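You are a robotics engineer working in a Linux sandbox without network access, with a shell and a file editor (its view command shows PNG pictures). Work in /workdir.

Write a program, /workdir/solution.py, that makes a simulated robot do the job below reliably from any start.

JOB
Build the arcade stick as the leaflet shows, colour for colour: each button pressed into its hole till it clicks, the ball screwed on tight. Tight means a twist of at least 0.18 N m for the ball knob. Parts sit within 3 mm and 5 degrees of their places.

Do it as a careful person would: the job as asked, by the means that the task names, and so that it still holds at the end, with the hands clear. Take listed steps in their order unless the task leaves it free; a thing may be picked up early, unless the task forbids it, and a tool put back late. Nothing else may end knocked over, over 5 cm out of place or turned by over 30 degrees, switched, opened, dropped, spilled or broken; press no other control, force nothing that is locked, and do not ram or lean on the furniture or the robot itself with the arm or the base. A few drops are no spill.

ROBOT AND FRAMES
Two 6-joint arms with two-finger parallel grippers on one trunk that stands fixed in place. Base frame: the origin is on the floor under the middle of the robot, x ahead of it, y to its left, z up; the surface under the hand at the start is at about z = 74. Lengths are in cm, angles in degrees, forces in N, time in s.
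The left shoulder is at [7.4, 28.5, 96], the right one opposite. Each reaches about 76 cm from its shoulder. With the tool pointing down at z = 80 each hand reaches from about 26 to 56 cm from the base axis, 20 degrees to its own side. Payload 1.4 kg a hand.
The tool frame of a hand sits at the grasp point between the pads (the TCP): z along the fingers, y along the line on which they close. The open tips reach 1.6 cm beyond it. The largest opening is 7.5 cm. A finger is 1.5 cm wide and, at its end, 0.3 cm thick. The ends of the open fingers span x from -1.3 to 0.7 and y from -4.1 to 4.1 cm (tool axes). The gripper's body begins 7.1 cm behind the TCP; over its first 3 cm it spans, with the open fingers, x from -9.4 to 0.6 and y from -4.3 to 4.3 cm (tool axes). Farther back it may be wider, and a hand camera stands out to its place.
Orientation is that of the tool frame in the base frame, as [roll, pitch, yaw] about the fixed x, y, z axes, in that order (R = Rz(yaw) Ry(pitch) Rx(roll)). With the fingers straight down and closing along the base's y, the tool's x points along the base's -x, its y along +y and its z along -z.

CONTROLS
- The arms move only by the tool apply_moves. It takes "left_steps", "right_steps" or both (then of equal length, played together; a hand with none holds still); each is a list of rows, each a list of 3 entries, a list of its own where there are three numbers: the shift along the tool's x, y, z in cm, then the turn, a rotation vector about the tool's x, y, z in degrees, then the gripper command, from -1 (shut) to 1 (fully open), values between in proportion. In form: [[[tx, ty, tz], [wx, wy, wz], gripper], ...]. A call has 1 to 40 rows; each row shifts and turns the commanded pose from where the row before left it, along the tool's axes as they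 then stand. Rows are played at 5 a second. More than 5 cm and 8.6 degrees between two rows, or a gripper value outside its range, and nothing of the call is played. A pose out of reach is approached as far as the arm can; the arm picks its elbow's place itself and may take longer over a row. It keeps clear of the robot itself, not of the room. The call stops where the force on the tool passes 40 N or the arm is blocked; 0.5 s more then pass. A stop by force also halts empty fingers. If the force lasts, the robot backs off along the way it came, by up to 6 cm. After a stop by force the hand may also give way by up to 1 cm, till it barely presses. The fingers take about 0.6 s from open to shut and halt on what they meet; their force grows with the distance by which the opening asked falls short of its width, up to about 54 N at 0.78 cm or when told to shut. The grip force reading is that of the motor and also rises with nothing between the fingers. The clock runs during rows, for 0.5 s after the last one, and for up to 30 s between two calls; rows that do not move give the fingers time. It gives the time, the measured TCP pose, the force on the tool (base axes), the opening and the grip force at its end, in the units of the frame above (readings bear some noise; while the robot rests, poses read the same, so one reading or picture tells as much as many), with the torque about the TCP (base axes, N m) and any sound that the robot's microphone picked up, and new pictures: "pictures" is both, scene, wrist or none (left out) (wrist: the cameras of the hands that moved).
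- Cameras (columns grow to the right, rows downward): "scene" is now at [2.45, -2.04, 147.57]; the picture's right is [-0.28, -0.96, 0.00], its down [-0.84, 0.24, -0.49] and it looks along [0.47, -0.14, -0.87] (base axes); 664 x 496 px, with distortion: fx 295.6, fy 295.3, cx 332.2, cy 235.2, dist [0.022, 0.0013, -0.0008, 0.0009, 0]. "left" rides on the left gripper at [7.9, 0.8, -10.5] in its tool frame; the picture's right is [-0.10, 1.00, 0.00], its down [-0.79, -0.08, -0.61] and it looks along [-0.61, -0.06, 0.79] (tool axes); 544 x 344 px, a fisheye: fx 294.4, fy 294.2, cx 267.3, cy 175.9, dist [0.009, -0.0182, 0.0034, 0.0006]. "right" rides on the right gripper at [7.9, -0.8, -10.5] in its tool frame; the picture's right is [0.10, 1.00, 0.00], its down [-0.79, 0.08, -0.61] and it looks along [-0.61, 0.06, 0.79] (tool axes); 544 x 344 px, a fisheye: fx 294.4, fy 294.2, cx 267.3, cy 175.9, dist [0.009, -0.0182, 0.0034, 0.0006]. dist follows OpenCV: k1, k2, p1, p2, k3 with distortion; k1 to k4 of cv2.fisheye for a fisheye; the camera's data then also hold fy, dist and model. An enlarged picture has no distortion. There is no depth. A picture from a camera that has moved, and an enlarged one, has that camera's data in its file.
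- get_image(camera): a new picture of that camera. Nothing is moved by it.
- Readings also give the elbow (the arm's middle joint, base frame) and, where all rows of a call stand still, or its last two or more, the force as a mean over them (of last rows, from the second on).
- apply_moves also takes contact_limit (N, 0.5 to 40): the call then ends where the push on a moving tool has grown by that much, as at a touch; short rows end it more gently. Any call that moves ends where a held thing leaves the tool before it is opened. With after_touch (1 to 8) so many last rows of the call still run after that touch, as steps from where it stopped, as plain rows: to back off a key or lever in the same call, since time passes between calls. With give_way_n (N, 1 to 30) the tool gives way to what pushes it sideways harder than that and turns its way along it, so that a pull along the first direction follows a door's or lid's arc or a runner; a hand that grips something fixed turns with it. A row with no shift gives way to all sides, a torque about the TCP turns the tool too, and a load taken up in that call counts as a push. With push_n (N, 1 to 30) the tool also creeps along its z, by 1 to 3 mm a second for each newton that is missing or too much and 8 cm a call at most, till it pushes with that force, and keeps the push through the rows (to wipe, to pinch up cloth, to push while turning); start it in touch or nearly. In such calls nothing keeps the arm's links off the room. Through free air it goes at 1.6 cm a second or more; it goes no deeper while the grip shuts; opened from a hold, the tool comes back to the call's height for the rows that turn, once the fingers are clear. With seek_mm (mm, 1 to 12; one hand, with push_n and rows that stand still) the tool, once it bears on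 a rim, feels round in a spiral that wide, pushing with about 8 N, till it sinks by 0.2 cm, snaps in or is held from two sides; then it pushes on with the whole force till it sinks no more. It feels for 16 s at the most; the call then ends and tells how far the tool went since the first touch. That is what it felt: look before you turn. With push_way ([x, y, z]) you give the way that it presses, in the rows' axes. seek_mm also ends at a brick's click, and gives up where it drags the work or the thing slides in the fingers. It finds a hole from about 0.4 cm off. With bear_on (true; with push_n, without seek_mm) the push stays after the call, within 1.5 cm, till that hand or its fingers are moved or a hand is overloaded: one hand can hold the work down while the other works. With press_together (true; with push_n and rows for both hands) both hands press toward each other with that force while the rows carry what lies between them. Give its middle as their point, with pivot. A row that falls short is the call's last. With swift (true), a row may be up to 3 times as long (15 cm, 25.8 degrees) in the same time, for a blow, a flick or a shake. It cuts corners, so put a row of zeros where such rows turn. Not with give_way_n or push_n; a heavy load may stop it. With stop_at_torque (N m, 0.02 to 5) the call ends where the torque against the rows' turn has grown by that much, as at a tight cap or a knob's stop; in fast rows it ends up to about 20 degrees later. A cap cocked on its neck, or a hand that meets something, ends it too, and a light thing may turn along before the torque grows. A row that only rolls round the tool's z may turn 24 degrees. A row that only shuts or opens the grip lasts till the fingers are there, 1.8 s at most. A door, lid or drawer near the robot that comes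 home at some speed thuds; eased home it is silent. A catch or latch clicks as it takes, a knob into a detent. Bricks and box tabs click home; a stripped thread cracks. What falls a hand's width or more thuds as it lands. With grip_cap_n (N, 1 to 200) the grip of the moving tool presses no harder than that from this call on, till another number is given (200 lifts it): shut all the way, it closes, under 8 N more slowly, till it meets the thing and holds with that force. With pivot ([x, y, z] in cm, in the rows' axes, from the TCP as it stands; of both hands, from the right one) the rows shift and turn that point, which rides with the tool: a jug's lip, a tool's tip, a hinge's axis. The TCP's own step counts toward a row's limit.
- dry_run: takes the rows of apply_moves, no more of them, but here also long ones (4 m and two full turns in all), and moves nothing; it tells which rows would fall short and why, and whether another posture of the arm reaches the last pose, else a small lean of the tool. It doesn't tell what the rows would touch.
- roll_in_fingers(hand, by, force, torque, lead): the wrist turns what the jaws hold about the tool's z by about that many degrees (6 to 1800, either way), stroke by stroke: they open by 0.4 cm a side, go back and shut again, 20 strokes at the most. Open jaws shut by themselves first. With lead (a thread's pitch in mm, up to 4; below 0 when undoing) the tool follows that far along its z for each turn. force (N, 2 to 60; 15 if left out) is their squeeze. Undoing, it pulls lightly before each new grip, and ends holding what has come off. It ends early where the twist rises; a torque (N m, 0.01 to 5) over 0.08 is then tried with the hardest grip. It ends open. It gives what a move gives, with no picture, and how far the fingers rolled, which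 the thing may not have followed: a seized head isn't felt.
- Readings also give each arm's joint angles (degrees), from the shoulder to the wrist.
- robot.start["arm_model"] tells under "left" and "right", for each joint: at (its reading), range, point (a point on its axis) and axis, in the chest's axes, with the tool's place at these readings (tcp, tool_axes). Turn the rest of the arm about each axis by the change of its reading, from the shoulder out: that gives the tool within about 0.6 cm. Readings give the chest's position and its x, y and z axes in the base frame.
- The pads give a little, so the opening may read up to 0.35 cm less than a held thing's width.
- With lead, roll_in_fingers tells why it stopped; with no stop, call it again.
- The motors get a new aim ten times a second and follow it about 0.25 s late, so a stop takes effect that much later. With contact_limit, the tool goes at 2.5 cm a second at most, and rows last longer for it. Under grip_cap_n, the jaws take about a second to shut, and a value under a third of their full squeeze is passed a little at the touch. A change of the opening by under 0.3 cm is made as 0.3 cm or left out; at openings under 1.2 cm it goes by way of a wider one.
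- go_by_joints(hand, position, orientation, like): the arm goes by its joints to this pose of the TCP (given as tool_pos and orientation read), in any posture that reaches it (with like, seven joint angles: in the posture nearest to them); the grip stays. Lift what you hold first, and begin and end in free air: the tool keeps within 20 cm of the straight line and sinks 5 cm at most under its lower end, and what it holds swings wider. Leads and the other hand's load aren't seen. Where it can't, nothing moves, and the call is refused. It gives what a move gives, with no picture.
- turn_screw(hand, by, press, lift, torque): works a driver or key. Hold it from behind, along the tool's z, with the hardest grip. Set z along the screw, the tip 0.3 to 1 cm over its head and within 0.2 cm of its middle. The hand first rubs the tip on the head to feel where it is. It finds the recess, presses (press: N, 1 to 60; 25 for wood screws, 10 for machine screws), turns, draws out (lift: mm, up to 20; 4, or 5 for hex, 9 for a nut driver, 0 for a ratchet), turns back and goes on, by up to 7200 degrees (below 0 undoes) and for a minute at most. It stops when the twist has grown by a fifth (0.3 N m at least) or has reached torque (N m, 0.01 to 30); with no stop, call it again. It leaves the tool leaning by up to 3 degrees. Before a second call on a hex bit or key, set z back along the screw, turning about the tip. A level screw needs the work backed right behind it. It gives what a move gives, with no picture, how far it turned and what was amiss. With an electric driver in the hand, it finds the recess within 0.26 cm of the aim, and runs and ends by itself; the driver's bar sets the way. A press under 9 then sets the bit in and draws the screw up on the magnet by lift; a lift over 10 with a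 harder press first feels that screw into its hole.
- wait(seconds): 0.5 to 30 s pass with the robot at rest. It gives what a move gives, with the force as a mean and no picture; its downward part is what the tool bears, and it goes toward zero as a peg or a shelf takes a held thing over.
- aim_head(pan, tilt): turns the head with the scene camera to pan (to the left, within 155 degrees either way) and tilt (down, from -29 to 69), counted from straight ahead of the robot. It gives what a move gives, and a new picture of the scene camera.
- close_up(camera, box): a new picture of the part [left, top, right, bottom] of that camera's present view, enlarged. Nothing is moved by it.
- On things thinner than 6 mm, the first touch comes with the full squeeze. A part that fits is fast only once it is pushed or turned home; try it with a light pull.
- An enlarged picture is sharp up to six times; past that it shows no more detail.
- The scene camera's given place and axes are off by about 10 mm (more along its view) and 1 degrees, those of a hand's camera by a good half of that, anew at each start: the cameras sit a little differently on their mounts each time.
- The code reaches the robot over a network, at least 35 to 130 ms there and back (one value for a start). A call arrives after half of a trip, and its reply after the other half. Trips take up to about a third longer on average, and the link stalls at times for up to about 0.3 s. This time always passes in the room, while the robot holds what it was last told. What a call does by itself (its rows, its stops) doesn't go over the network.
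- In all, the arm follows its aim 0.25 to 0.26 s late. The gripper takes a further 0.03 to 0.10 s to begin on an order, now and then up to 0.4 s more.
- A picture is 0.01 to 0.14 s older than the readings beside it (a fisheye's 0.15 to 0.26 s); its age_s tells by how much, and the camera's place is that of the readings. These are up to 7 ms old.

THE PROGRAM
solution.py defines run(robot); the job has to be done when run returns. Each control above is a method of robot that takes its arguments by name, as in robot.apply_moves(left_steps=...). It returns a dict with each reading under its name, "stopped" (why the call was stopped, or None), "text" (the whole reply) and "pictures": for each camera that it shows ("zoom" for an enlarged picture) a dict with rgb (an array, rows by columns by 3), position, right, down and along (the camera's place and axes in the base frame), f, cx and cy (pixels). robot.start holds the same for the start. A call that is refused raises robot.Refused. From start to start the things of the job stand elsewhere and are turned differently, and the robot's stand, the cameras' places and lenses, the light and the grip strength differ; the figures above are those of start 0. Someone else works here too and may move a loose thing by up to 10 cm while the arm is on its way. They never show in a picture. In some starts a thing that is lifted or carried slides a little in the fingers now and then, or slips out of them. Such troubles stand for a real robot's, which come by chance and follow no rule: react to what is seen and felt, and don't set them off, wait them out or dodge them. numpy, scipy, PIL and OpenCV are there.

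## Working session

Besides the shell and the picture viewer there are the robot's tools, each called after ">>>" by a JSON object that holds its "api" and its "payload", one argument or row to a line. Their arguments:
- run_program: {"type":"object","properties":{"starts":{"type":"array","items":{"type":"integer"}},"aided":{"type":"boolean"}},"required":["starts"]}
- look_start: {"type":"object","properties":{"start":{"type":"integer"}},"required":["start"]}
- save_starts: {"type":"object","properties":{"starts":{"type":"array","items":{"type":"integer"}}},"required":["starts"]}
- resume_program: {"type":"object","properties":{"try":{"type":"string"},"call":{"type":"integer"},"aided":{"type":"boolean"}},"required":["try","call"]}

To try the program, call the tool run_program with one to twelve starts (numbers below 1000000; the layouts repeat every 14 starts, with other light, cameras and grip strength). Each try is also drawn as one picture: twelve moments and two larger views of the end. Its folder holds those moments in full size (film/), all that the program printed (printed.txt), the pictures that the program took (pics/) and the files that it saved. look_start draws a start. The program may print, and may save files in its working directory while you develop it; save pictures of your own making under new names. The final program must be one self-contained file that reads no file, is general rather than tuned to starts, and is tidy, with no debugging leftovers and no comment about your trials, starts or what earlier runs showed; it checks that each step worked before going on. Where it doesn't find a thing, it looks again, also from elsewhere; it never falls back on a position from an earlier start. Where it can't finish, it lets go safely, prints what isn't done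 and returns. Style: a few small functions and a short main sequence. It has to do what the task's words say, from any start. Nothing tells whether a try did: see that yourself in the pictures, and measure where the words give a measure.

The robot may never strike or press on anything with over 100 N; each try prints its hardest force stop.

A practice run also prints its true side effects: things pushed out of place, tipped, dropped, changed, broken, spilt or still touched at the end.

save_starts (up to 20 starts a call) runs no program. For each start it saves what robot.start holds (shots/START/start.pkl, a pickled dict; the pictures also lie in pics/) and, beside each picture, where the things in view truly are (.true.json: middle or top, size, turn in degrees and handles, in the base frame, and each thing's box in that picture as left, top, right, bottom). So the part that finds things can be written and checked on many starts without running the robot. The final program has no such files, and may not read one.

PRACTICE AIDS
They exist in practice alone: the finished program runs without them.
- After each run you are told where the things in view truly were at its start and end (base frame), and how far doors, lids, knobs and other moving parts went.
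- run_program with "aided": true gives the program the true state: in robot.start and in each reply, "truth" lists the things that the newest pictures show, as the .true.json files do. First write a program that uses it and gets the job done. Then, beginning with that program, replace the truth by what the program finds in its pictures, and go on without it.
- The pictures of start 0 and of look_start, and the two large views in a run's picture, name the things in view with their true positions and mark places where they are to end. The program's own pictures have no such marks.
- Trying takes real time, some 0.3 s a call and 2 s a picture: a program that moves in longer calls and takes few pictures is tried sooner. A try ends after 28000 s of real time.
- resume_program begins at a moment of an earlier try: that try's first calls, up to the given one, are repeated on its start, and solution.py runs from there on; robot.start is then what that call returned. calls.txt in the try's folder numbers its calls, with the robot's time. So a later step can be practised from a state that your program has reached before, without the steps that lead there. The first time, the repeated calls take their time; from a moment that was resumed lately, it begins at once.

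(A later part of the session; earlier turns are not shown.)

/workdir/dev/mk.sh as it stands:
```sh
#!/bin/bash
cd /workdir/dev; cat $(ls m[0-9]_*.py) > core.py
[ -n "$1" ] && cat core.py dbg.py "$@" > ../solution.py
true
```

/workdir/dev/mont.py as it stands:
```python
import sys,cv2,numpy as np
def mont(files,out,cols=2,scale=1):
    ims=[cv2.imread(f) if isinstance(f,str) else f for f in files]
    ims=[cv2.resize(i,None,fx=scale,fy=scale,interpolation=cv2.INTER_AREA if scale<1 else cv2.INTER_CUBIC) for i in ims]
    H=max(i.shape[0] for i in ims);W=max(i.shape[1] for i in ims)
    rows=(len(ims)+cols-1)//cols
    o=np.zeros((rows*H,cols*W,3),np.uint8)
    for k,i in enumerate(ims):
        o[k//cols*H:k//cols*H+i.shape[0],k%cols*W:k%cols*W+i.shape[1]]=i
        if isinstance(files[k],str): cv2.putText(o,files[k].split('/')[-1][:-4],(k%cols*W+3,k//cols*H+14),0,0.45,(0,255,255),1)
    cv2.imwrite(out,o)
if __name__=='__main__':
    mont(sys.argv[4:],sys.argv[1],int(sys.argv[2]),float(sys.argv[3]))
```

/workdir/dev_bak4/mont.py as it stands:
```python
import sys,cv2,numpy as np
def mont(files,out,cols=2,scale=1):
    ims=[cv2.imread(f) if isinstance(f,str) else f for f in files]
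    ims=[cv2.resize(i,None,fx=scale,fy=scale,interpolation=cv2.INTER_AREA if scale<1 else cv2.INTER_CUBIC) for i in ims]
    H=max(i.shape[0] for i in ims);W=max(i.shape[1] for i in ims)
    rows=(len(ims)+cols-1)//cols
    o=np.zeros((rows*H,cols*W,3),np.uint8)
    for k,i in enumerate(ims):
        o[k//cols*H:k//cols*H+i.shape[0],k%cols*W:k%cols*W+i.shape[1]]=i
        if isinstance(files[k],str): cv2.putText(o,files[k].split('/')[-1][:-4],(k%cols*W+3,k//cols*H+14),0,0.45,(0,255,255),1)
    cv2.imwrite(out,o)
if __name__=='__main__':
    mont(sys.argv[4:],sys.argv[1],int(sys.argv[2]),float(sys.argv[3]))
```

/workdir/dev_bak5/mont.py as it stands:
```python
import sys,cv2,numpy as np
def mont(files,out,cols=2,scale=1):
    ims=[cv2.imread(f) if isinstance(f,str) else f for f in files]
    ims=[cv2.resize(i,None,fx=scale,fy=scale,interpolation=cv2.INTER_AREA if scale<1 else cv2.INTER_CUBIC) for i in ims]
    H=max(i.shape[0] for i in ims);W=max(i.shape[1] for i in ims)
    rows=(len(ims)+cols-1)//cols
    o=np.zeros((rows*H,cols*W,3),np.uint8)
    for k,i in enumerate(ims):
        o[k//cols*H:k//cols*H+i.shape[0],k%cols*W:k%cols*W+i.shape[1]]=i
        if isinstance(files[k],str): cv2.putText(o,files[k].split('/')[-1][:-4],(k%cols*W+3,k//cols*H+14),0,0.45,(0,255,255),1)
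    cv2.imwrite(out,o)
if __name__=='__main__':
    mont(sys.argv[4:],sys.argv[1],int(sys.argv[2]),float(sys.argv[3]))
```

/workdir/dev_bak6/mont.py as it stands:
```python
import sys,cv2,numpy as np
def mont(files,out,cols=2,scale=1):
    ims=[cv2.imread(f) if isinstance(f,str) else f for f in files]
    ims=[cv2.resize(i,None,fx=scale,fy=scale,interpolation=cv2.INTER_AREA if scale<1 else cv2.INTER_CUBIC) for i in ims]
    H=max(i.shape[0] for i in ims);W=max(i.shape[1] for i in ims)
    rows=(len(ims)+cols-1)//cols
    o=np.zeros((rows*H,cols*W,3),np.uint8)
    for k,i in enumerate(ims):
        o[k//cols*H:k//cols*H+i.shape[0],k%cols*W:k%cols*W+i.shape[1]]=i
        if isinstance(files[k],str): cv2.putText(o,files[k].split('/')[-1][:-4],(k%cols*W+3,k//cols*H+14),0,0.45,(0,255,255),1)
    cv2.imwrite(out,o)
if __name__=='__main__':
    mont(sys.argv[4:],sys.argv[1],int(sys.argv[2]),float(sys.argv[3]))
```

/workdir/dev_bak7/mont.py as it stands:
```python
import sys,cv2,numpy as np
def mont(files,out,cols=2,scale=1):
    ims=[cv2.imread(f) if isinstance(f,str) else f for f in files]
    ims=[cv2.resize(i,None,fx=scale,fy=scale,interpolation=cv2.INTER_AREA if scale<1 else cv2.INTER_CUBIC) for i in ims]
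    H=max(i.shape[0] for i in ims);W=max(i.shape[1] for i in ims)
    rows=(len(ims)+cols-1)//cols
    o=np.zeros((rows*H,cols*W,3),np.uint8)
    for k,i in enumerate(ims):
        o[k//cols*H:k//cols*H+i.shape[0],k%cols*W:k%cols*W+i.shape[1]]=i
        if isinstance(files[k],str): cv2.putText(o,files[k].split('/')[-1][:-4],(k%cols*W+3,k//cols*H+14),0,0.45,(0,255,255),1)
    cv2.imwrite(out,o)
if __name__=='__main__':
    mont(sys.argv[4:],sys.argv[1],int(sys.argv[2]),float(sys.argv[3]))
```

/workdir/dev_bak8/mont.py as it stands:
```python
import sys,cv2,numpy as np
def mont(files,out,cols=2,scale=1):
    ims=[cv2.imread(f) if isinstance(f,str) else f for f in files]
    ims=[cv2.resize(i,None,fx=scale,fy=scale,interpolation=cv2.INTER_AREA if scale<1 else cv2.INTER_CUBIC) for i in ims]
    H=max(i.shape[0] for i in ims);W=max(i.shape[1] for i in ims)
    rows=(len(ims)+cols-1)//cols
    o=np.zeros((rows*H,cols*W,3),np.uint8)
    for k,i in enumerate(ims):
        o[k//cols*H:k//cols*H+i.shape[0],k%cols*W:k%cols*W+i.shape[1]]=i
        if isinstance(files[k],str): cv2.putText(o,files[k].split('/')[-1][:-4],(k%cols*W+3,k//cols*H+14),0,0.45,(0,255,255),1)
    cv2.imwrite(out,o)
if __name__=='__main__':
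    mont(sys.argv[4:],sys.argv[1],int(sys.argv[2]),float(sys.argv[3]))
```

```bash
cd /workdir/dev; ./mk.sh; cp core.py ../solution.py; python3 -m py_compile ../solution.py; wc ../solution.py; diff final_049.py ../solution.py
```

```text
 1536  9604 73113 ../solution.py
927a928,929
>     if shape is WASHER and floor_z(middle) == 0:
>         return Part(shape, colour, pose(np.r_[view.on_plane(view.pixel(middle), shape.height / 2)[:2], WASHER_LIFT]))
995a998,1013
> def room_at(spots, posts):
>     """How far each of these spots is from the nearest post."""
>     return np.min([np.hypot(spots[..., 0] - x, spots[..., 1] - y) - radius for x, y, radius, _ in posts], 0)
> 
> 
> def way_out(start, posts):
>     """The spot of the panel to which a washer is best slid if it lies hemmed in there, or None."""
>     room = room_at(start, posts)
>     if floor_z(start) < 0 or not 0.5 < room < 3.7:
>         return None
>     spots = grid((-6.5, 6.6), (-10, 10.1), 0.5).reshape(-1, 3)
>     spots = spots[room_at(np.linspace(start, spots, 20), posts).min(0) > min(room, 2.2) - 0.1]
>     gains = np.minimum(room_at(spots, posts), 4.7) - room - 0.1 * np.linalg.norm(spots - start, axis=1)
>     return spots[gains.argmax()] if (gains > 0.2).any() else None
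> 
> 
999c1017
<     room = [min(np.hypot(spot[0] - x, spot[1] - y) - radius for x, y, radius, _ in posts) for spot in spots]
---
>     room = room_at(np.array(spots), posts)
1262,1266c1280,1290
< def press(arms, hole, posts):
<     """Presses a button with the shut fingers, harder and harder till it clicks."""
<     tip = pose((-0.45, 0, -1.6))
<     tools = np.array([tool_pose(hole + UP, a, lean) @ tip for a in range(-90, 90, 5) for lean in range(0, 70, 2)])
<     costs = np.array([awkwardness(arm, tools, 0, posts) + 4 * tools[:, 2, 2] for arm in arms])
---
> FINGERTIP = pose((0.45, 0, 1.6))  # in the tool's frame
> 
> 
> def point_at(arms, spots, posts):
>     """Brings shut fingers that reach all these spots of the panel over the first.
> 
>     Gives their arm and the pose that has their tips at a button's height there.
>     """
>     tools = np.array([tool_pose(UP, a, lean) @ inv(FINGERTIP) for a in range(-90, 90, 5) for lean in range(0, 70, 2)])
>     costs = np.array([sum(awkwardness(arm, shifted(tools, spot), 0, posts) for spot in spots) + 4 * tools[:, 2, 2]
>                       for arm in arms])
1268,1269c1292,1293
<         raise Trouble("no hand can press the button")
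<     arm, T = arms[costs.min(1).argmin()], tools[costs.min(0).argmin()]
---
>         raise Trouble("no hand reaches that spot of the panel")
>     arm, T = arms[costs.min(1).argmin()], shifted(tools[costs.min(0).argmin()], spots[0])
1272c1296
<     if not find_panel(arm, hole):
---
>     if not find_panel(arm, spots[0]):
1275a1300,1315
>     return arm, T
> 
> 
> def slide(arms, start, end, posts):
>     """Slides the washer over the panel, with the shut fingertips in its hole."""
>     arm, _ = point_at(arms, [start, end], posts)
>     arm.hold = FINGERTIP
>     feel_down(arm, start - UP, 1.5, 0)
>     path = arm.joints(shifted(arm.tool, np.linspace(0, end - start, 8)))
>     arm.play(path + arm.sent - arm.q + wind_up(arm.q, -2 * UP), pace=1)
>     release(arm, 0)
> 
> 
> def press(arms, hole, posts):
>     """Presses a button with the shut fingers, harder and harder till it clicks."""
>     arm, T = point_at(arms, [hole], posts)
1424a1465,1468
>         start = parts[0].middle * [1, 1, 0]
>         if shape is WASHER and failures % 2 and (end := way_out(start, self.posts)) is not None:
>             slide(self.arms, start, end, self.posts)
>             return
```

>>> {"api": "run_program", "payload": {
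  "starts": [162,163,164,165,166,167,168,169,170,171,172],
  "aided": false
}}

```text
start 162: the program ran to its end; ended at 1638 s after 1019 calls; force stops 0; side effects: none; picture: runs/051_start162/film.png
truly, at the start (base frame, cm): arcade stick case middle [68.0, 8.0, 79.2], turned -90.0 degrees; shaft sleeve middle [38.4, 18.6, 75.3], turned -154.0 degrees; dust washer middle [61.2, 32.0, 75.8], turned -90.0 degrees; arcade button middle [45.6, -2.3, 75.4], turned 81.0 degrees; arcade button middle [54.7, 34.1, 76.3], turned 90.0 degrees; arcade button middle [46.2, 5.3, 75.4], turned 60.0 degrees; arcade button middle [56.3, 27.1, 76.3], turned 0.0 degrees; arcade button middle [46.9, -20.0, 75.4], turned 112.0 degrees; arcade button middle [41.6, 12.2, 75.4], turned 68.0 degrees; arcade button middle [46.8, 21.1, 75.4], turned 48.0 degrees; arcade button middle [46.9, -9.5, 75.4], turned 59.0 degrees; ball knob middle [56.5, -17.5, 76.6], turned 174.0 degrees; arcade stick work board middle [67.2, 8.0, 74.8], turned -90.0 degrees
truly, at the end (base frame, cm): arcade stick case middle [68.1, 8.0, 79.2], turned -90.0 degrees; shaft sleeve middle [68.1, 15.8, 81.2], turned -161.0 degrees; dust washer middle [68.0, 15.9, 80.0], turned -125.0 degrees; arcade button middle [69.7, 8.8, 79.3], turned 89.0 degrees; arcade button middle [70.9, 5.2, 79.3], turned 67.0 degrees; arcade button middle [70.9, 1.5, 79.3], turned 74.0 degrees; arcade button middle [67.0, 2.1, 79.3], turned -29.0 degrees; arcade button middle [65.8, 9.4, 79.3], turned 151.0 degrees; arcade button middle [67.0, 5.8, 79.3], turned 76.0 degrees; arcade button middle [70.1, -2.1, 79.3], turned -4.0 degrees; arcade button middle [66.2, -1.5, 79.3], turned 59.0 degrees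; ball knob middle [68.1, 15.8, 84.1], turned 152.0 degrees
Setback: the green button is not where it was.
The arcade stick is built.

start 163: the program ran to its end; ended at 1921 s after 1183 calls; force stops 0; side effects: none; picture: runs/051_start163/film.png
truly, at the start (base frame, cm): arcade stick case middle [68.2, 9.6, 79.2], turned -90.0 degrees; shaft sleeve middle [46.4, 8.6, 75.3], turned -119.0 degrees; dust washer middle [61.4, 33.6, 75.8], turned -90.0 degrees; arcade button middle [41.5, -10.4, 75.4], turned -82.0 degrees; arcade button middle [37.8, 26.2, 75.4], turned -25.0 degrees; arcade button middle [45.5, 3.9, 75.4], turned 93.0 degrees; arcade button middle [44.0, 13.5, 75.4], turned 172.0 degrees; arcade button middle [62.9, -17.3, 76.3], turned -154.0 degrees; arcade button middle [54.2, 12.7, 76.3], turned -90.0 degrees; arcade button middle [37.5, 10.6, 75.4], turned 129.0 degrees; arcade button middle [47.4, -6.6, 75.4], turned -49.0 degrees; ball knob middle [65.6, -10.2, 76.6], turned 26.0 degrees
truly, at the end (base frame, cm): arcade stick case middle [68.2, 9.7, 79.2], turned -90.0 degrees; shaft sleeve middle [68.2, 17.5, 81.2], turned -98.0 degrees; dust washer middle [68.3, 17.4, 80.0], turned -118.0 degrees; arcade button middle [69.8, 10.5, 79.3], turned -52.0 degrees; arcade button middle [66.4, 0.1, 79.3], turned -54.0 degrees; arcade button middle [71.0, 3.2, 79.3], turned 34.0 degrees; arcade button middle [67.1, 3.8, 79.3], turned 172.0 degrees; arcade button middle [65.9, 11.1, 79.3], turned -124.0 degrees; arcade button middle [67.1, 7.4, 79.3], turned -82.0 degrees; arcade button middle [70.3, -0.5, 79.3], turned 108.0 degrees; arcade button middle [71.0, 6.8, 79.3], turned -27.0 degrees; ball knob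 middle [68.2, 17.5, 84.1], turned 6.0 degrees
Setback: the right hand has no room there.
The arcade stick is built.

start 164: the program ran to its end; ended at 1450 s after 844 calls; force stops 0; side effects: none; picture: runs/051_start164/film.png
truly, at the start (base frame, cm): arcade stick case middle [58.0, -7.0, 79.2], turned -90.0 degrees; shaft sleeve middle [36.6, 11.1, 75.3], turned 70.0 degrees; dust washer middle [51.2, 17.0, 75.8], turned -90.0 degrees; arcade button middle [33.8, -27.2, 75.4], turned -156.0 degrees; arcade button middle [44.5, 19.0, 76.3], turned 140.0 degrees; arcade button middle [44.0, -10.1, 76.3], turned -90.0 degrees; arcade button middle [37.1, -0.5, 75.4], turned -21.0 degrees; arcade button middle [43.6, -25.6, 76.3], turned 93.0 degrees; arcade button middle [30.8, -4.8, 75.4], turned -10.0 degrees; arcade button middle [27.5, 1.1, 75.4], turned -161.0 degrees; arcade button middle [56.1, -32.0, 76.3], turned -8.0 degrees; ball knob middle [41.9, -36.5, 75.7], turned -118.0 degrees; arcade stick work board middle [57.2, -7.0, 74.8], turned -90.0 degrees
truly, at the end (base frame, cm): arcade stick case middle [58.1, -7.0, 79.2], turned -90.0 degrees; shaft sleeve middle [58.2, 0.8, 81.2], turned 50.0 degrees; dust washer middle [58.2, 0.8, 80.0], turned -120.0 degrees; arcade button middle [57.0, -9.3, 79.3], turned 175.0 degrees; arcade button middle [56.2, -16.6, 79.3], turned 103.0 degrees; arcade button middle [60.9, -13.5, 79.3], turned -83.0 degrees; arcade button middle [60.1, -17.2, 79.3], turned -36.0 degrees; arcade button middle [55.8, -5.6, 79.3], turned 115.0 degrees; arcade button middle [59.7, -6.2, 79.3], turned -32.0 degrees; arcade button middle [57.0, -12.9, 79.3], turned -176.0 degrees; arcade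 button middle [60.9, -9.9, 79.3], turned -8.0 degrees; ball knob middle [58.1, 0.8, 84.1], turned -74.0 degrees; teal t-shirt middle [60.2, 37.0, 75.1], its own corners (two of the hem, then the upper outer ends) [[44.5, 32.4, 74.9], [44.5, 41.6, 75.0], [54.7, 47.0, 75.0], [54.7, 26.9, 75.0]], the middle of its top edge [41.9, 37.0, 74.2], 28% lying open
The arcade stick is built.

start 165: the program ran to its end; ended at 1379 s after 849 calls; force stops 0; side effects: none; picture: runs/051_start165/film.png
truly, at the start (base frame, cm): arcade stick case middle [58.0, -2.0, 79.2], turned -90.0 degrees; shaft sleeve middle [40.0, 3.2, 75.3], turned 107.0 degrees; dust washer middle [51.2, 22.0, 75.8], turned -90.0 degrees; arcade button middle [37.1, -14.6, 75.4], turned 130.0 degrees; arcade button middle [41.7, 22.6, 76.3], turned -2.0 degrees; arcade button middle [34.1, 15.9, 75.4], turned -65.0 degrees; arcade button middle [44.0, 7.5, 76.3], turned -90.0 degrees; arcade button middle [39.0, -29.6, 75.6], turned 20.0 degrees; arcade button middle [33.9, 6.0, 75.4], turned -158.0 degrees; arcade button middle [32.9, -4.1, 75.4], turned 171.0 degrees; arcade button middle [34.7, -32.4, 75.4], turned 40.0 degrees; ball knob middle [56.4, -28.7, 76.6], turned 39.0 degrees; arcade stick work board middle [57.2, -2.0, 74.8], turned -90.0 degrees
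truly, at the end (base frame, cm): arcade stick case middle [58.1, -2.0, 79.2], turned -90.0 degrees; shaft sleeve middle [58.1, 5.7, 81.2], turned 85.0 degrees; dust washer middle [58.2, 5.7, 80.0], turned -113.0 degrees; arcade button middle [57.0, -4.3, 79.3], turned 160.0 degrees; arcade button middle [60.9, -4.9, 79.3], turned -9.0 degrees; arcade button middle [60.9, -8.5, 79.3], turned -95.0 degrees; arcade button middle [60.1, -12.2, 79.3], turned -105.0 degrees; arcade button middle [55.8, -0.6, 79.3], turned 132.0 degrees; arcade button middle [59.7, -1.2, 79.3], turned -179.0 degrees; arcade button middle [57.0, -7.9, 79.3], turned 170.0 degrees; arcade button middle [56.2, -11.6, 79.3], turned 75.0 degrees; ball knob middle [58.1, 5.8, 84.1], turned 43.0 degrees; teal t-shirt middle [60.2, 42.0, 75.1], its own corners (two of the hem, then the upper outer ends) [[44.5, 37.4, 74.9], [44.5, 46.6, 75.0], [54.7, 52.0, 75.0], [54.7, 31.9, 75.0]], the middle of its top edge [41.9, 42.0, 74.2], 28% lying open
The arcade stick is built.

start 166: the program ran to its end; ended at 1419 s after 852 calls; force stops 0; side effects: none; picture: runs/051_start166/film.png
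truly, at the start (base frame, cm): arcade stick case middle [58.0, -2.0, 79.2], turned -90.0 degrees; shaft sleeve middle [36.7, 5.0, 75.3], turned -142.0 degrees; dust washer middle [51.2, 22.0, 75.8], turned -90.0 degrees; arcade button middle [50.4, -22.5, 76.3], turned 5.0 degrees; arcade button middle [44.0, 20.1, 76.3], turned -90.0 degrees; arcade button middle [36.3, -3.8, 75.4], turned -63.0 degrees; arcade button middle [37.1, 10.0, 75.4], turned -143.0 degrees; arcade button middle [51.7, -31.9, 75.6], turned -175.0 degrees; arcade button middle [44.0, 1.2, 76.3], turned -90.0 degrees; arcade button middle [31.4, 8.6, 75.4], turned 86.0 degrees; arcade button middle [41.6, -25.3, 76.3], turned 157.0 degrees; ball knob middle [39.9, -30.9, 75.7], turned -91.0 degrees; arcade stick work board middle [57.2, -2.0, 74.8], turned -90.0 degrees
truly, at the end (base frame, cm): arcade stick case middle [58.0, -2.0, 79.2], turned -90.0 degrees; shaft sleeve middle [58.1, 5.7, 81.2], turned -128.0 degrees; dust washer middle [58.1, 5.7, 80.0], turned -112.0 degrees; arcade button middle [56.9, -4.3, 79.3], turned 12.0 degrees; arcade button middle [56.1, -11.6, 79.3], turned -127.0 degrees; arcade button middle [60.8, -8.5, 79.3], turned -78.0 degrees; arcade button middle [56.9, -7.9, 79.3], turned -165.0 degrees; arcade button middle [55.7, -0.6, 79.3], turned -17.0 degrees; arcade button middle [59.6, -1.2, 79.3], turned -83.0 degrees; arcade button middle [60.0, -12.2, 79.3], turned 57.0 degrees; arcade button middle [60.8, -4.9, 79.3], turned -175.0 degrees; ball knob middle [58.1, 5.8, 84.1], turned -104.0 degrees; teal t-shirt middle [60.2, 42.0, 75.1], its own corners (two of the hem, then the upper outer ends) [[44.5, 37.4, 74.9], [44.5, 46.6, 75.0], [54.7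, 52.0, 75.0], [54.7, 31.9, 75.0]], the middle of its top edge [41.9, 42.0, 74.2], 28% lying open
Setback: the yellow button is not where it was.
The arcade stick is built.

start 167: the program ran to its end; ended at 1539 s after 954 calls; force stops 0; side effects: none; picture: runs/051_start167/film.png
truly, at the start (base frame, cm): arcade stick case middle [63.0, -7.0, 79.2], turned -90.0 degrees; shaft sleeve middle [35.8, -2.1, 75.3], turned -94.0 degrees; dust washer middle [56.2, 17.0, 75.8], turned -90.0 degrees; arcade button middle [58.5, -37.5, 75.6], turned 9.0 degrees; arcade button middle [35.4, 9.5, 75.4], turned -89.0 degrees; arcade button middle [37.4, -13.0, 75.4], turned -137.0 degrees; arcade button middle [34.5, 18.9, 75.4], turned 65.0 degrees; arcade button middle [40.1, -26.8, 75.4], turned 15.0 degrees; arcade button middle [36.7, 3.2, 75.4], turned -164.0 degrees; arcade button middle [46.9, 12.4, 76.3], turned -170.0 degrees; arcade button middle [51.2, -31.5, 76.3], turned -74.0 degrees; ball knob middle [58.2, -28.5, 76.6], turned -114.0 degrees; arcade stick work board middle [62.2, -7.0, 74.8], turned -90.0 degrees
truly, at the end (base frame, cm): arcade stick case middle [63.1, -7.0, 79.2], turned -90.0 degrees; shaft sleeve middle [63.1, 0.8, 81.2], turned -78.0 degrees; dust washer middle [63.1, 0.8, 80.0], turned -123.0 degrees; arcade button middle [62.0, -9.3, 79.3], turned -179.0 degrees; arcade button middle [65.9, -9.9, 79.3], turned -105.0 degrees; arcade button middle [65.9, -13.5, 79.3], turned -129.0 degrees; arcade button middle [65.1, -17.2, 79.3], turned 21.0 degrees; arcade button middle [60.8, -5.6, 79.3], turned 30.0 degrees; arcade button middle [64.7, -6.2, 79.3], turned -133.0 degrees; arcade button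 middle [62.0, -12.9, 79.3], turned 176.0 degrees; arcade button middle [61.2, -16.6, 79.3], turned -51.0 degrees; ball knob middle [63.1, 0.8, 84.1], turned -130.0 degrees
The arcade stick is built.

start 168: the program ran to its end; ended at 1373 s after 855 calls; force stops 0; side effects: none; picture: runs/051_start168/film.png
truly, at the start (base frame, cm): arcade stick case middle [58.0, -12.0, 79.2], turned -90.0 degrees; shaft sleeve middle [39.8, 0.3, 75.3], turned -46.0 degrees; dust washer middle [51.2, 12.0, 75.8], turned -90.0 degrees; arcade button middle [52.1, -38.9, 76.3], turned -165.0 degrees; arcade button middle [32.5, -2.1, 75.4], turned -154.0 degrees; arcade button middle [35.3, -16.0, 75.4], turned 177.0 degrees; arcade button middle [32.7, -8.4, 75.4], turned -164.0 degrees; arcade button middle [43.4, -42.2, 75.4], turned -12.0 degrees; arcade button middle [32.9, 16.4, 75.4], turned -71.0 degrees; arcade button middle [31.0, 6.2, 75.4], turned 93.0 degrees; arcade button middle [34.7, -37.7, 75.4], turned 161.0 degrees; ball knob middle [35.6, -27.7, 75.7], turned -142.0 degrees; arcade stick work board middle [57.2, -12.0, 74.8], turned -90.0 degrees
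truly, at the end (base frame, cm): arcade stick case middle [58.1, -11.9, 79.2], turned -90.0 degrees; shaft sleeve middle [58.1, -4.1, 81.2], turned -31.0 degrees; dust washer middle [58.0, -4.1, 80.0], turned -102.0 degrees; arcade button middle [59.7, -11.1, 79.3], turned -136.0 degrees; arcade button middle [60.9, -14.8, 79.3], turned 146.0 degrees; arcade button middle [60.9, -18.4, 79.3], turned -175.0 degrees; arcade button middle [57.0, -17.8, 79.3], turned -156.0 degrees; arcade button middle [55.8, -10.5, 79.3], turned 62.0 degrees; arcade button middle [57.0, -14.2, 79.3], turned -138.0 degrees; arcade button middle [60.1, -22.1, 79.3], turned 71.0 degrees; arcade button middle [56.2, -21.5, 79.3], turned -154.0 degrees; ball knob middle [58.1, -4.1, 84.1], turned -165.0 degrees; teal t-shirt middle [60.2, 32.0, 75.1], its own corners (two of the hem, then the upper outer ends) [[44.5, 27.4, 74.9], [44.5, 36.6, 75.0], [54.7, 42.0, 75.0], [54.7, 21.9, 75.0]], the middle of its top edge [41.9, 32.0, 74.2], 28% lying open
The arcade stick is built.

start 169: the program ran to its end; ended at 1454 s after 921 calls; force stops 2, the hardest at 40 N; side effects: none; picture: runs/051_start169/film.png
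truly, at the start (base frame, cm): arcade stick case middle [58.0, -7.0, 79.2], turned -90.0 degrees; shaft sleeve middle [26.9, 2.3, 75.3], turned -164.0 degrees; dust washer middle [51.2, 17.0, 75.8], turned -90.0 degrees; arcade button middle [35.7, -29.3, 75.4], turned 176.0 degrees; arcade button middle [44.0, 15.1, 76.3], turned -90.0 degrees; arcade button middle [33.6, -11.8, 75.4], turned 115.0 degrees; arcade button middle [34.6, -3.9, 75.4], turned -37.0 degrees; arcade button middle [42.5, -26.7, 76.3], turned -148.0 degrees; arcade button middle [29.2, 15.2, 75.4], turned 95.0 degrees; arcade button middle [35.2, 4.2, 75.4], turned 62.0 degrees; arcade button middle [36.4, -21.6, 75.4], turned 81.0 degrees; ball knob middle [41.0, -39.5, 75.7], turned 51.0 degrees; arcade stick work board middle [57.2, -7.0, 74.8], turned -90.0 degrees
truly, at the end (base frame, cm): arcade stick case middle [58.1, -7.0, 79.2], turned -90.0 degrees; shaft sleeve middle [58.2, 0.8, 81.2], turned -120.0 degrees; dust washer middle [58.1, 0.8, 80.0], turned -120.0 degrees; arcade button middle [57.0, -9.2, 79.3], turned -139.0 degrees; arcade button middle [60.9, -9.9, 79.3], turned -90.0 degrees; arcade button middle [55.8, -5.6, 79.3], turned 127.0 degrees; arcade button middle [57.0, -12.9, 79.3], turned -45.0 degrees; arcade button middle [60.9, -13.5, 79.3], turned -125.0 degrees; arcade button middle [59.7, -6.2, 79.3], turned 28.0 degrees; arcade button middle [60.1, -17.2, 79.3], turned 32.0 degrees; arcade button middle [56.2, -16.5, 79.3], turned 96.0 degrees; ball knob middle [58.1, 0.8, 84.1], turned 45.0 degrees; teal t-shirt middle [60.2, 37.0, 75.1], its own corners (two of the hem, then the upper outer ends) [[44.5, 32.4, 74.9], [44.5, 41.6, 75.0], [54.7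, 47.0, 75.0], [54.7, 26.9, 75.0]], the middle of its top edge [41.9, 37.0, 74.2], 28% lying open
Setback: the red button is not where it was.
The arcade stick is built.

start 170: the program ran to its end; ended at 1456 s after 882 calls; force stops 0; side effects: none; picture: runs/051_start170/film.png
truly, at the start (base frame, cm): arcade stick case middle [63.6, -0.6, 79.2], turned -89.0 degrees; shaft sleeve middle [43.1, 4.1, 75.3], turned -152.0 degrees; dust washer middle [56.6, 23.3, 75.8], turned -89.0 degrees; arcade button middle [63.6, -24.8, 76.3], turned -22.0 degrees; arcade button middle [37.3, 15.1, 75.4], turned 60.0 degrees; arcade button middle [39.4, -4.3, 75.4], turned 156.0 degrees; arcade button middle [35.9, 6.1, 75.4], turned -23.0 degrees; arcade button middle [55.5, -22.0, 76.3], turned -103.0 degrees; arcade button middle [49.6, 2.4, 76.3], turned -89.0 degrees; arcade button middle [42.9, 22.7, 75.4], turned 4.0 degrees; arcade button middle [49.6, -23.2, 76.3], turned 144.0 degrees; ball knob middle [35.9, -18.2, 75.7], turned -122.0 degrees; arcade stick work board middle [62.8, -0.6, 74.8], turned -89.0 degrees
truly, at the end (base frame, cm): arcade stick case middle [63.8, -0.7, 79.2], turned -90.0 degrees; shaft sleeve middle [63.8, 7.1, 81.2], turned -136.0 degrees; dust washer middle [63.8, 7.1, 80.0], turned -121.0 degrees; arcade button middle [62.7, -2.9, 79.3], turned 7.0 degrees; arcade button middle [66.6, -3.5, 79.3], turned 46.0 degrees; arcade button middle [66.6, -7.2, 79.3], turned 148.0 degrees; arcade button middle [65.8, -10.8, 79.3], turned -53.0 degrees; arcade button middle [61.5, 0.7, 79.3], turned -80.0 degrees; arcade button middle [65.4, 0.1, 79.3], turned -75.0 degrees; arcade button middle [62.7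, -6.6, 79.3], turned -18.0 degrees; arcade button middle [61.9, -10.2, 79.3], turned 150.0 degrees; ball knob middle [63.7, 7.1, 84.1], turned -128.0 degrees
Setback: the blue sleeve is not where it was.
The arcade stick is built.

start 171: the program ran to its end; ended at 1484 s after 885 calls; force stops 0; side effects: none; picture: runs/051_start171/film.png
truly, at the start (base frame, cm): arcade stick case middle [63.0, -7.0, 79.2], turned -90.0 degrees; shaft sleeve middle [44.7, 18.7, 75.3], turned -141.0 degrees; dust washer middle [56.2, 17.0, 75.8], turned -90.0 degrees; arcade button middle [49.1, -34.2, 76.3], turned -96.0 degrees; arcade button middle [35.9, 0.1, 75.4], turned 76.0 degrees; arcade button middle [39.7, -11.6, 75.4], turned 86.0 degrees; arcade button middle [41.3, 12.6, 75.4], turned 153.0 degrees; arcade button middle [39.8, -33.9, 75.4], turned -25.0 degrees; arcade button middle [42.4, 1.1, 75.4], turned -50.0 degrees; arcade button middle [49.8, 19.8, 76.3], turned -93.0 degrees; arcade button middle [55.6, -37.2, 75.6], turned -11.0 degrees; ball knob middle [49.5, -27.0, 76.6], turned 176.0 degrees; teal t-shirt middle [65.2, 37.0, 75.1], its own corners (two of the hem, then the upper outer ends) [[49.5, 32.4, 74.9], [49.5, 41.6, 75.0], [59.7, 47.0, 75.0], [59.7, 26.9, 75.0]], the middle of its top edge [46.9, 37.0, 74.2], 28% lying open
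truly, at the end (base frame, cm): arcade stick case middle [63.2, -7.0, 79.2], turned -90.0 degrees; shaft sleeve middle [63.2, 0.7, 81.2], turned -156.0 degrees; dust washer middle [63.2, 0.7, 80.0], turned -120.0 degrees; arcade button middle [62.1, -9.3, 79.3], turned -51.0 degrees; arcade button middle [66.0, -9.9, 79.3], turned 68.0 degrees; arcade button middle [66.0, -13.5, 79.3], turned 87.0 degrees; arcade button middle [65.2, -17.2, 79.3], turned 114.0 degrees; arcade button middle [60.9, -5.6, 79.3], turned 5.0 degrees; arcade button middle [64.8, -6.2, 79.3], turned -79.0 degrees; arcade button middle [62.1, -12.9, 79.3], turned -99.0 degrees; arcade button middle [61.3, -16.6, 79.3], turned 34.0 degrees; ball knob middle [63.2, 0.8, 84.1], turned 158.0 degrees
The arcade stick is built.

start 172: the program ran to its end; ended at 1444 s after 904 calls; force stops 0; side effects: none; picture: runs/051_start172/film.png
truly, at the start (base frame, cm): arcade stick case middle [58.0, -7.0, 79.2], turned -90.0 degrees; shaft sleeve middle [39.9, 18.6, 74.7], turned 90.0 degrees; dust washer middle [51.2, 17.0, 75.8], turned -90.0 degrees; arcade button middle [32.2, -18.6, 75.4], turned 30.0 degrees; arcade button middle [45.4, 18.0, 76.3], turned -14.0 degrees; arcade button middle [32.4, -5.4, 75.4], turned -102.0 degrees; arcade button middle [35.1, -11.7, 75.4], turned 171.0 degrees; arcade button middle [37.5, -27.8, 75.4], turned -28.0 degrees; arcade button middle [36.5, 4.0, 75.4], turned 122.0 degrees; arcade button middle [35.9, 16.1, 75.4], turned 140.0 degrees; arcade button middle [44.8, -29.7, 76.3], turned 55.0 degrees; ball knob middle [56.0, -31.0, 76.6], turned -121.0 degrees; arcade stick work board middle [57.2, -7.0, 74.8],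 turned -90.0 degrees
truly, at the end (base frame, cm): arcade stick case middle [58.1, -7.0, 79.2], turned -90.0 degrees; shaft sleeve middle [58.2, 0.7, 81.2], turned -12.0 degrees; dust washer middle [58.2, 0.7, 80.0], turned -120.0 degrees; arcade button middle [57.0, -9.3, 79.3], turned 30.0 degrees; arcade button middle [56.2, -16.6, 79.3], turned -43.0 degrees; arcade button middle [60.9, -13.5, 79.3], turned -109.0 degrees; arcade button middle [57.0, -12.9, 79.3], turned 171.0 degrees; arcade button middle [55.8, -5.6, 79.3], turned -13.0 degrees; arcade button middle [59.7, -6.2, 79.3], turned 106.0 degrees; arcade button middle [60.1, -17.2, 79.3], turned 103.0 degrees; arcade button middle [60.9, -9.9, 79.3], turned 85.0 degrees; ball knob middle [58.2, 0.8, 84.1], turned -136.0 degrees; teal t-shirt middle [60.2, 37.0, 75.1], its own corners (two of the hem, then the upper outer ends) [[44.5, 32.4, 74.9], [44.5, 41.6, 75.0], [54.7, 47.0, 75.0], [54.7, 26.9, 75.0]], the middle of its top edge [41.9, 37.0, 74.2], 28% lying open
The arcade stick is built.
```

```bash
cd /workdir; f=""; for s in $(seq 162 172); do f="$f $(ls runs/051_start$s/pics/*_zoom.png | sort -V | tail -1)"; done; echo $f; python3 dev/mont.py /tmp/m051.png 4 0.6 $f; grep -n -i -E "stopped|force|fell|drop|left the" runs/051_start169/calls.txt | head -20; head -3 runs/051_start169/calls.txt | cut -c1-300
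```

```text
runs/051_start162/pics/1082_zoom.png runs/051_start163/pics/1248_zoom.png runs/051_start164/pics/905_zoom.png runs/051_start165/pics/909_zoom.png runs/051_start166/pics/914_zoom.png runs/051_start167/pics/1016_zoom.png runs/051_start168/pics/916_zoom.png runs/051_start169/pics/981_zoom.png runs/051_start170/pics/942_zoom.png runs/051_start171/pics/946_zoom.png runs/051_start172/pics/965_zoom.png
1 3.5 s apply_moves
2 6.0 s apply_moves
3 7.3 s aim_head
```

View /tmp/m051.png

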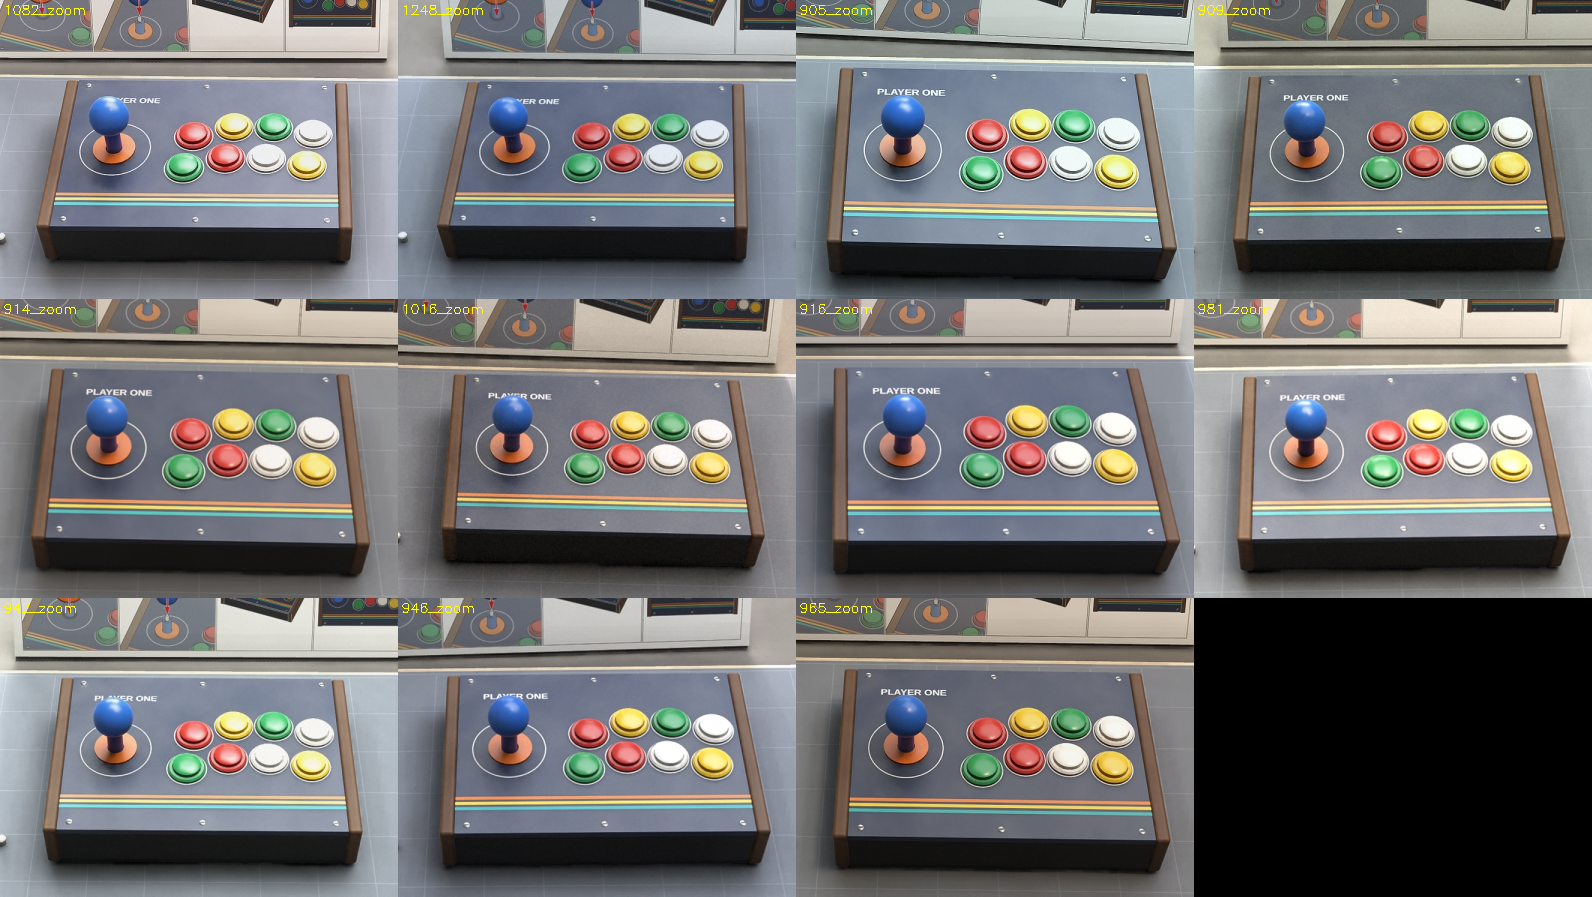

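```bash
cd /workdir; ls runs/051_start169; cat runs/051_start169/printed.txt; cut -d' ' -f4- runs/051_start169/calls.txt | sort | uniq -c | sort -rn | head; cmp solution.py dev/core.py && echo same; grep -n -E "open\(|imwrite|imread|pickle|truth|np\.(load|save)|print\(" solution.py; grep -n -i -E "#.*(start [0-9]|trial|run [0-9]|try [0-9])" solution.py; tail -45 solution.py
```

```text
calls.txt
film
film.png
pics
printed.txt
solution.py
Setback: the red button is not where it was.
The arcade stick is built.
    744 apply_moves
    171 close_up
      2 wait
      2 go_by_joints
      1 get_image
      1 aim_head
same
1394:        print(f"Setback: {trouble}.")
1531:        print("The arcade stick is built.")
1534:        print(f"Given up, as {trouble}. Not done: {', '.join(parts[len(job.fitted):])}.")
            if part:
                return part
            failures = 0 if attempt(self.carry, shape, colour, seat, failures) else failures + 1
        raise Trouble(f"the {colour} {shape.name} could not be fitted")

    def fit_button(self, colour, hole):
        for arm in self.arms:
            arm.sounds = ""
        for _ in range(4):
            part = self.bring(BUTTON, colour, hole)
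            if any("snap" in arm.sounds for arm in self.arms):
                self.fitted.append(part)
                return
            attempt(press, self.arms, hole, self.posts)
        raise Trouble(f"the {part} did not click")

    def slip_on(self, shape, colour):
        self.fitted.append(self.bring(shape, colour, STICK))

    def fit_ball(self, colour):
        tight = False
        for _ in range(8):
            ball = self.bring(BALL, colour, STICK)
            if tight and ball.T[2, 3] < LEVELS[BALL][2] + 0.25:
                self.fitted.append(ball)
                return
            tight = attempt(screw, self.arms, ball, self.posts)
        raise Trouble("the ball could not be screwed tight")


def run(robot):
    job = Job(robot)
    try:
        for colour, hole in zip(job.prepare(), HOLES):
            job.fit_button(colour, hole)
        job.slip_on(SLEEVE, "blue")
        job.slip_on(WASHER, "orange")
        job.bring(SLEEVE, "blue", STICK)  # in case the washer has drawn it off
        job.fit_ball("blue")
        print("The arcade stick is built.")
    except (Trouble, robot.Refused) as trouble:
        parts = [f"button {k + 1}" for k in range(len(HOLES))] + ["sleeve", "washer", "ball"]
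        print(f"Given up, as {trouble}. Not done: {', '.join(parts[len(job.fitted):])}.")
        for arm in job.arms:
            attempt(arm.park)
```

View /workdir/runs/051_start169/film.png

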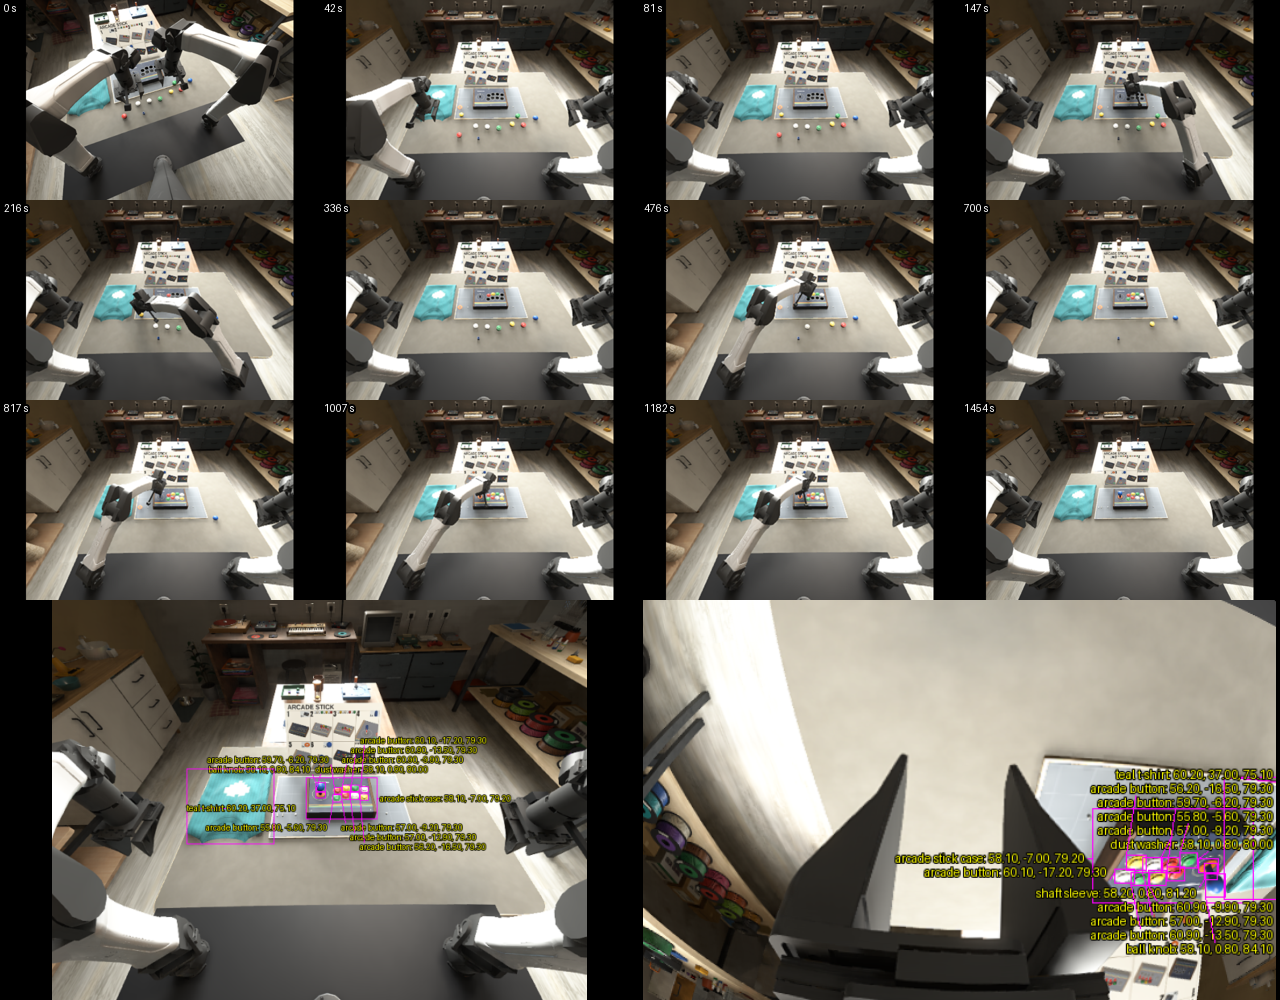

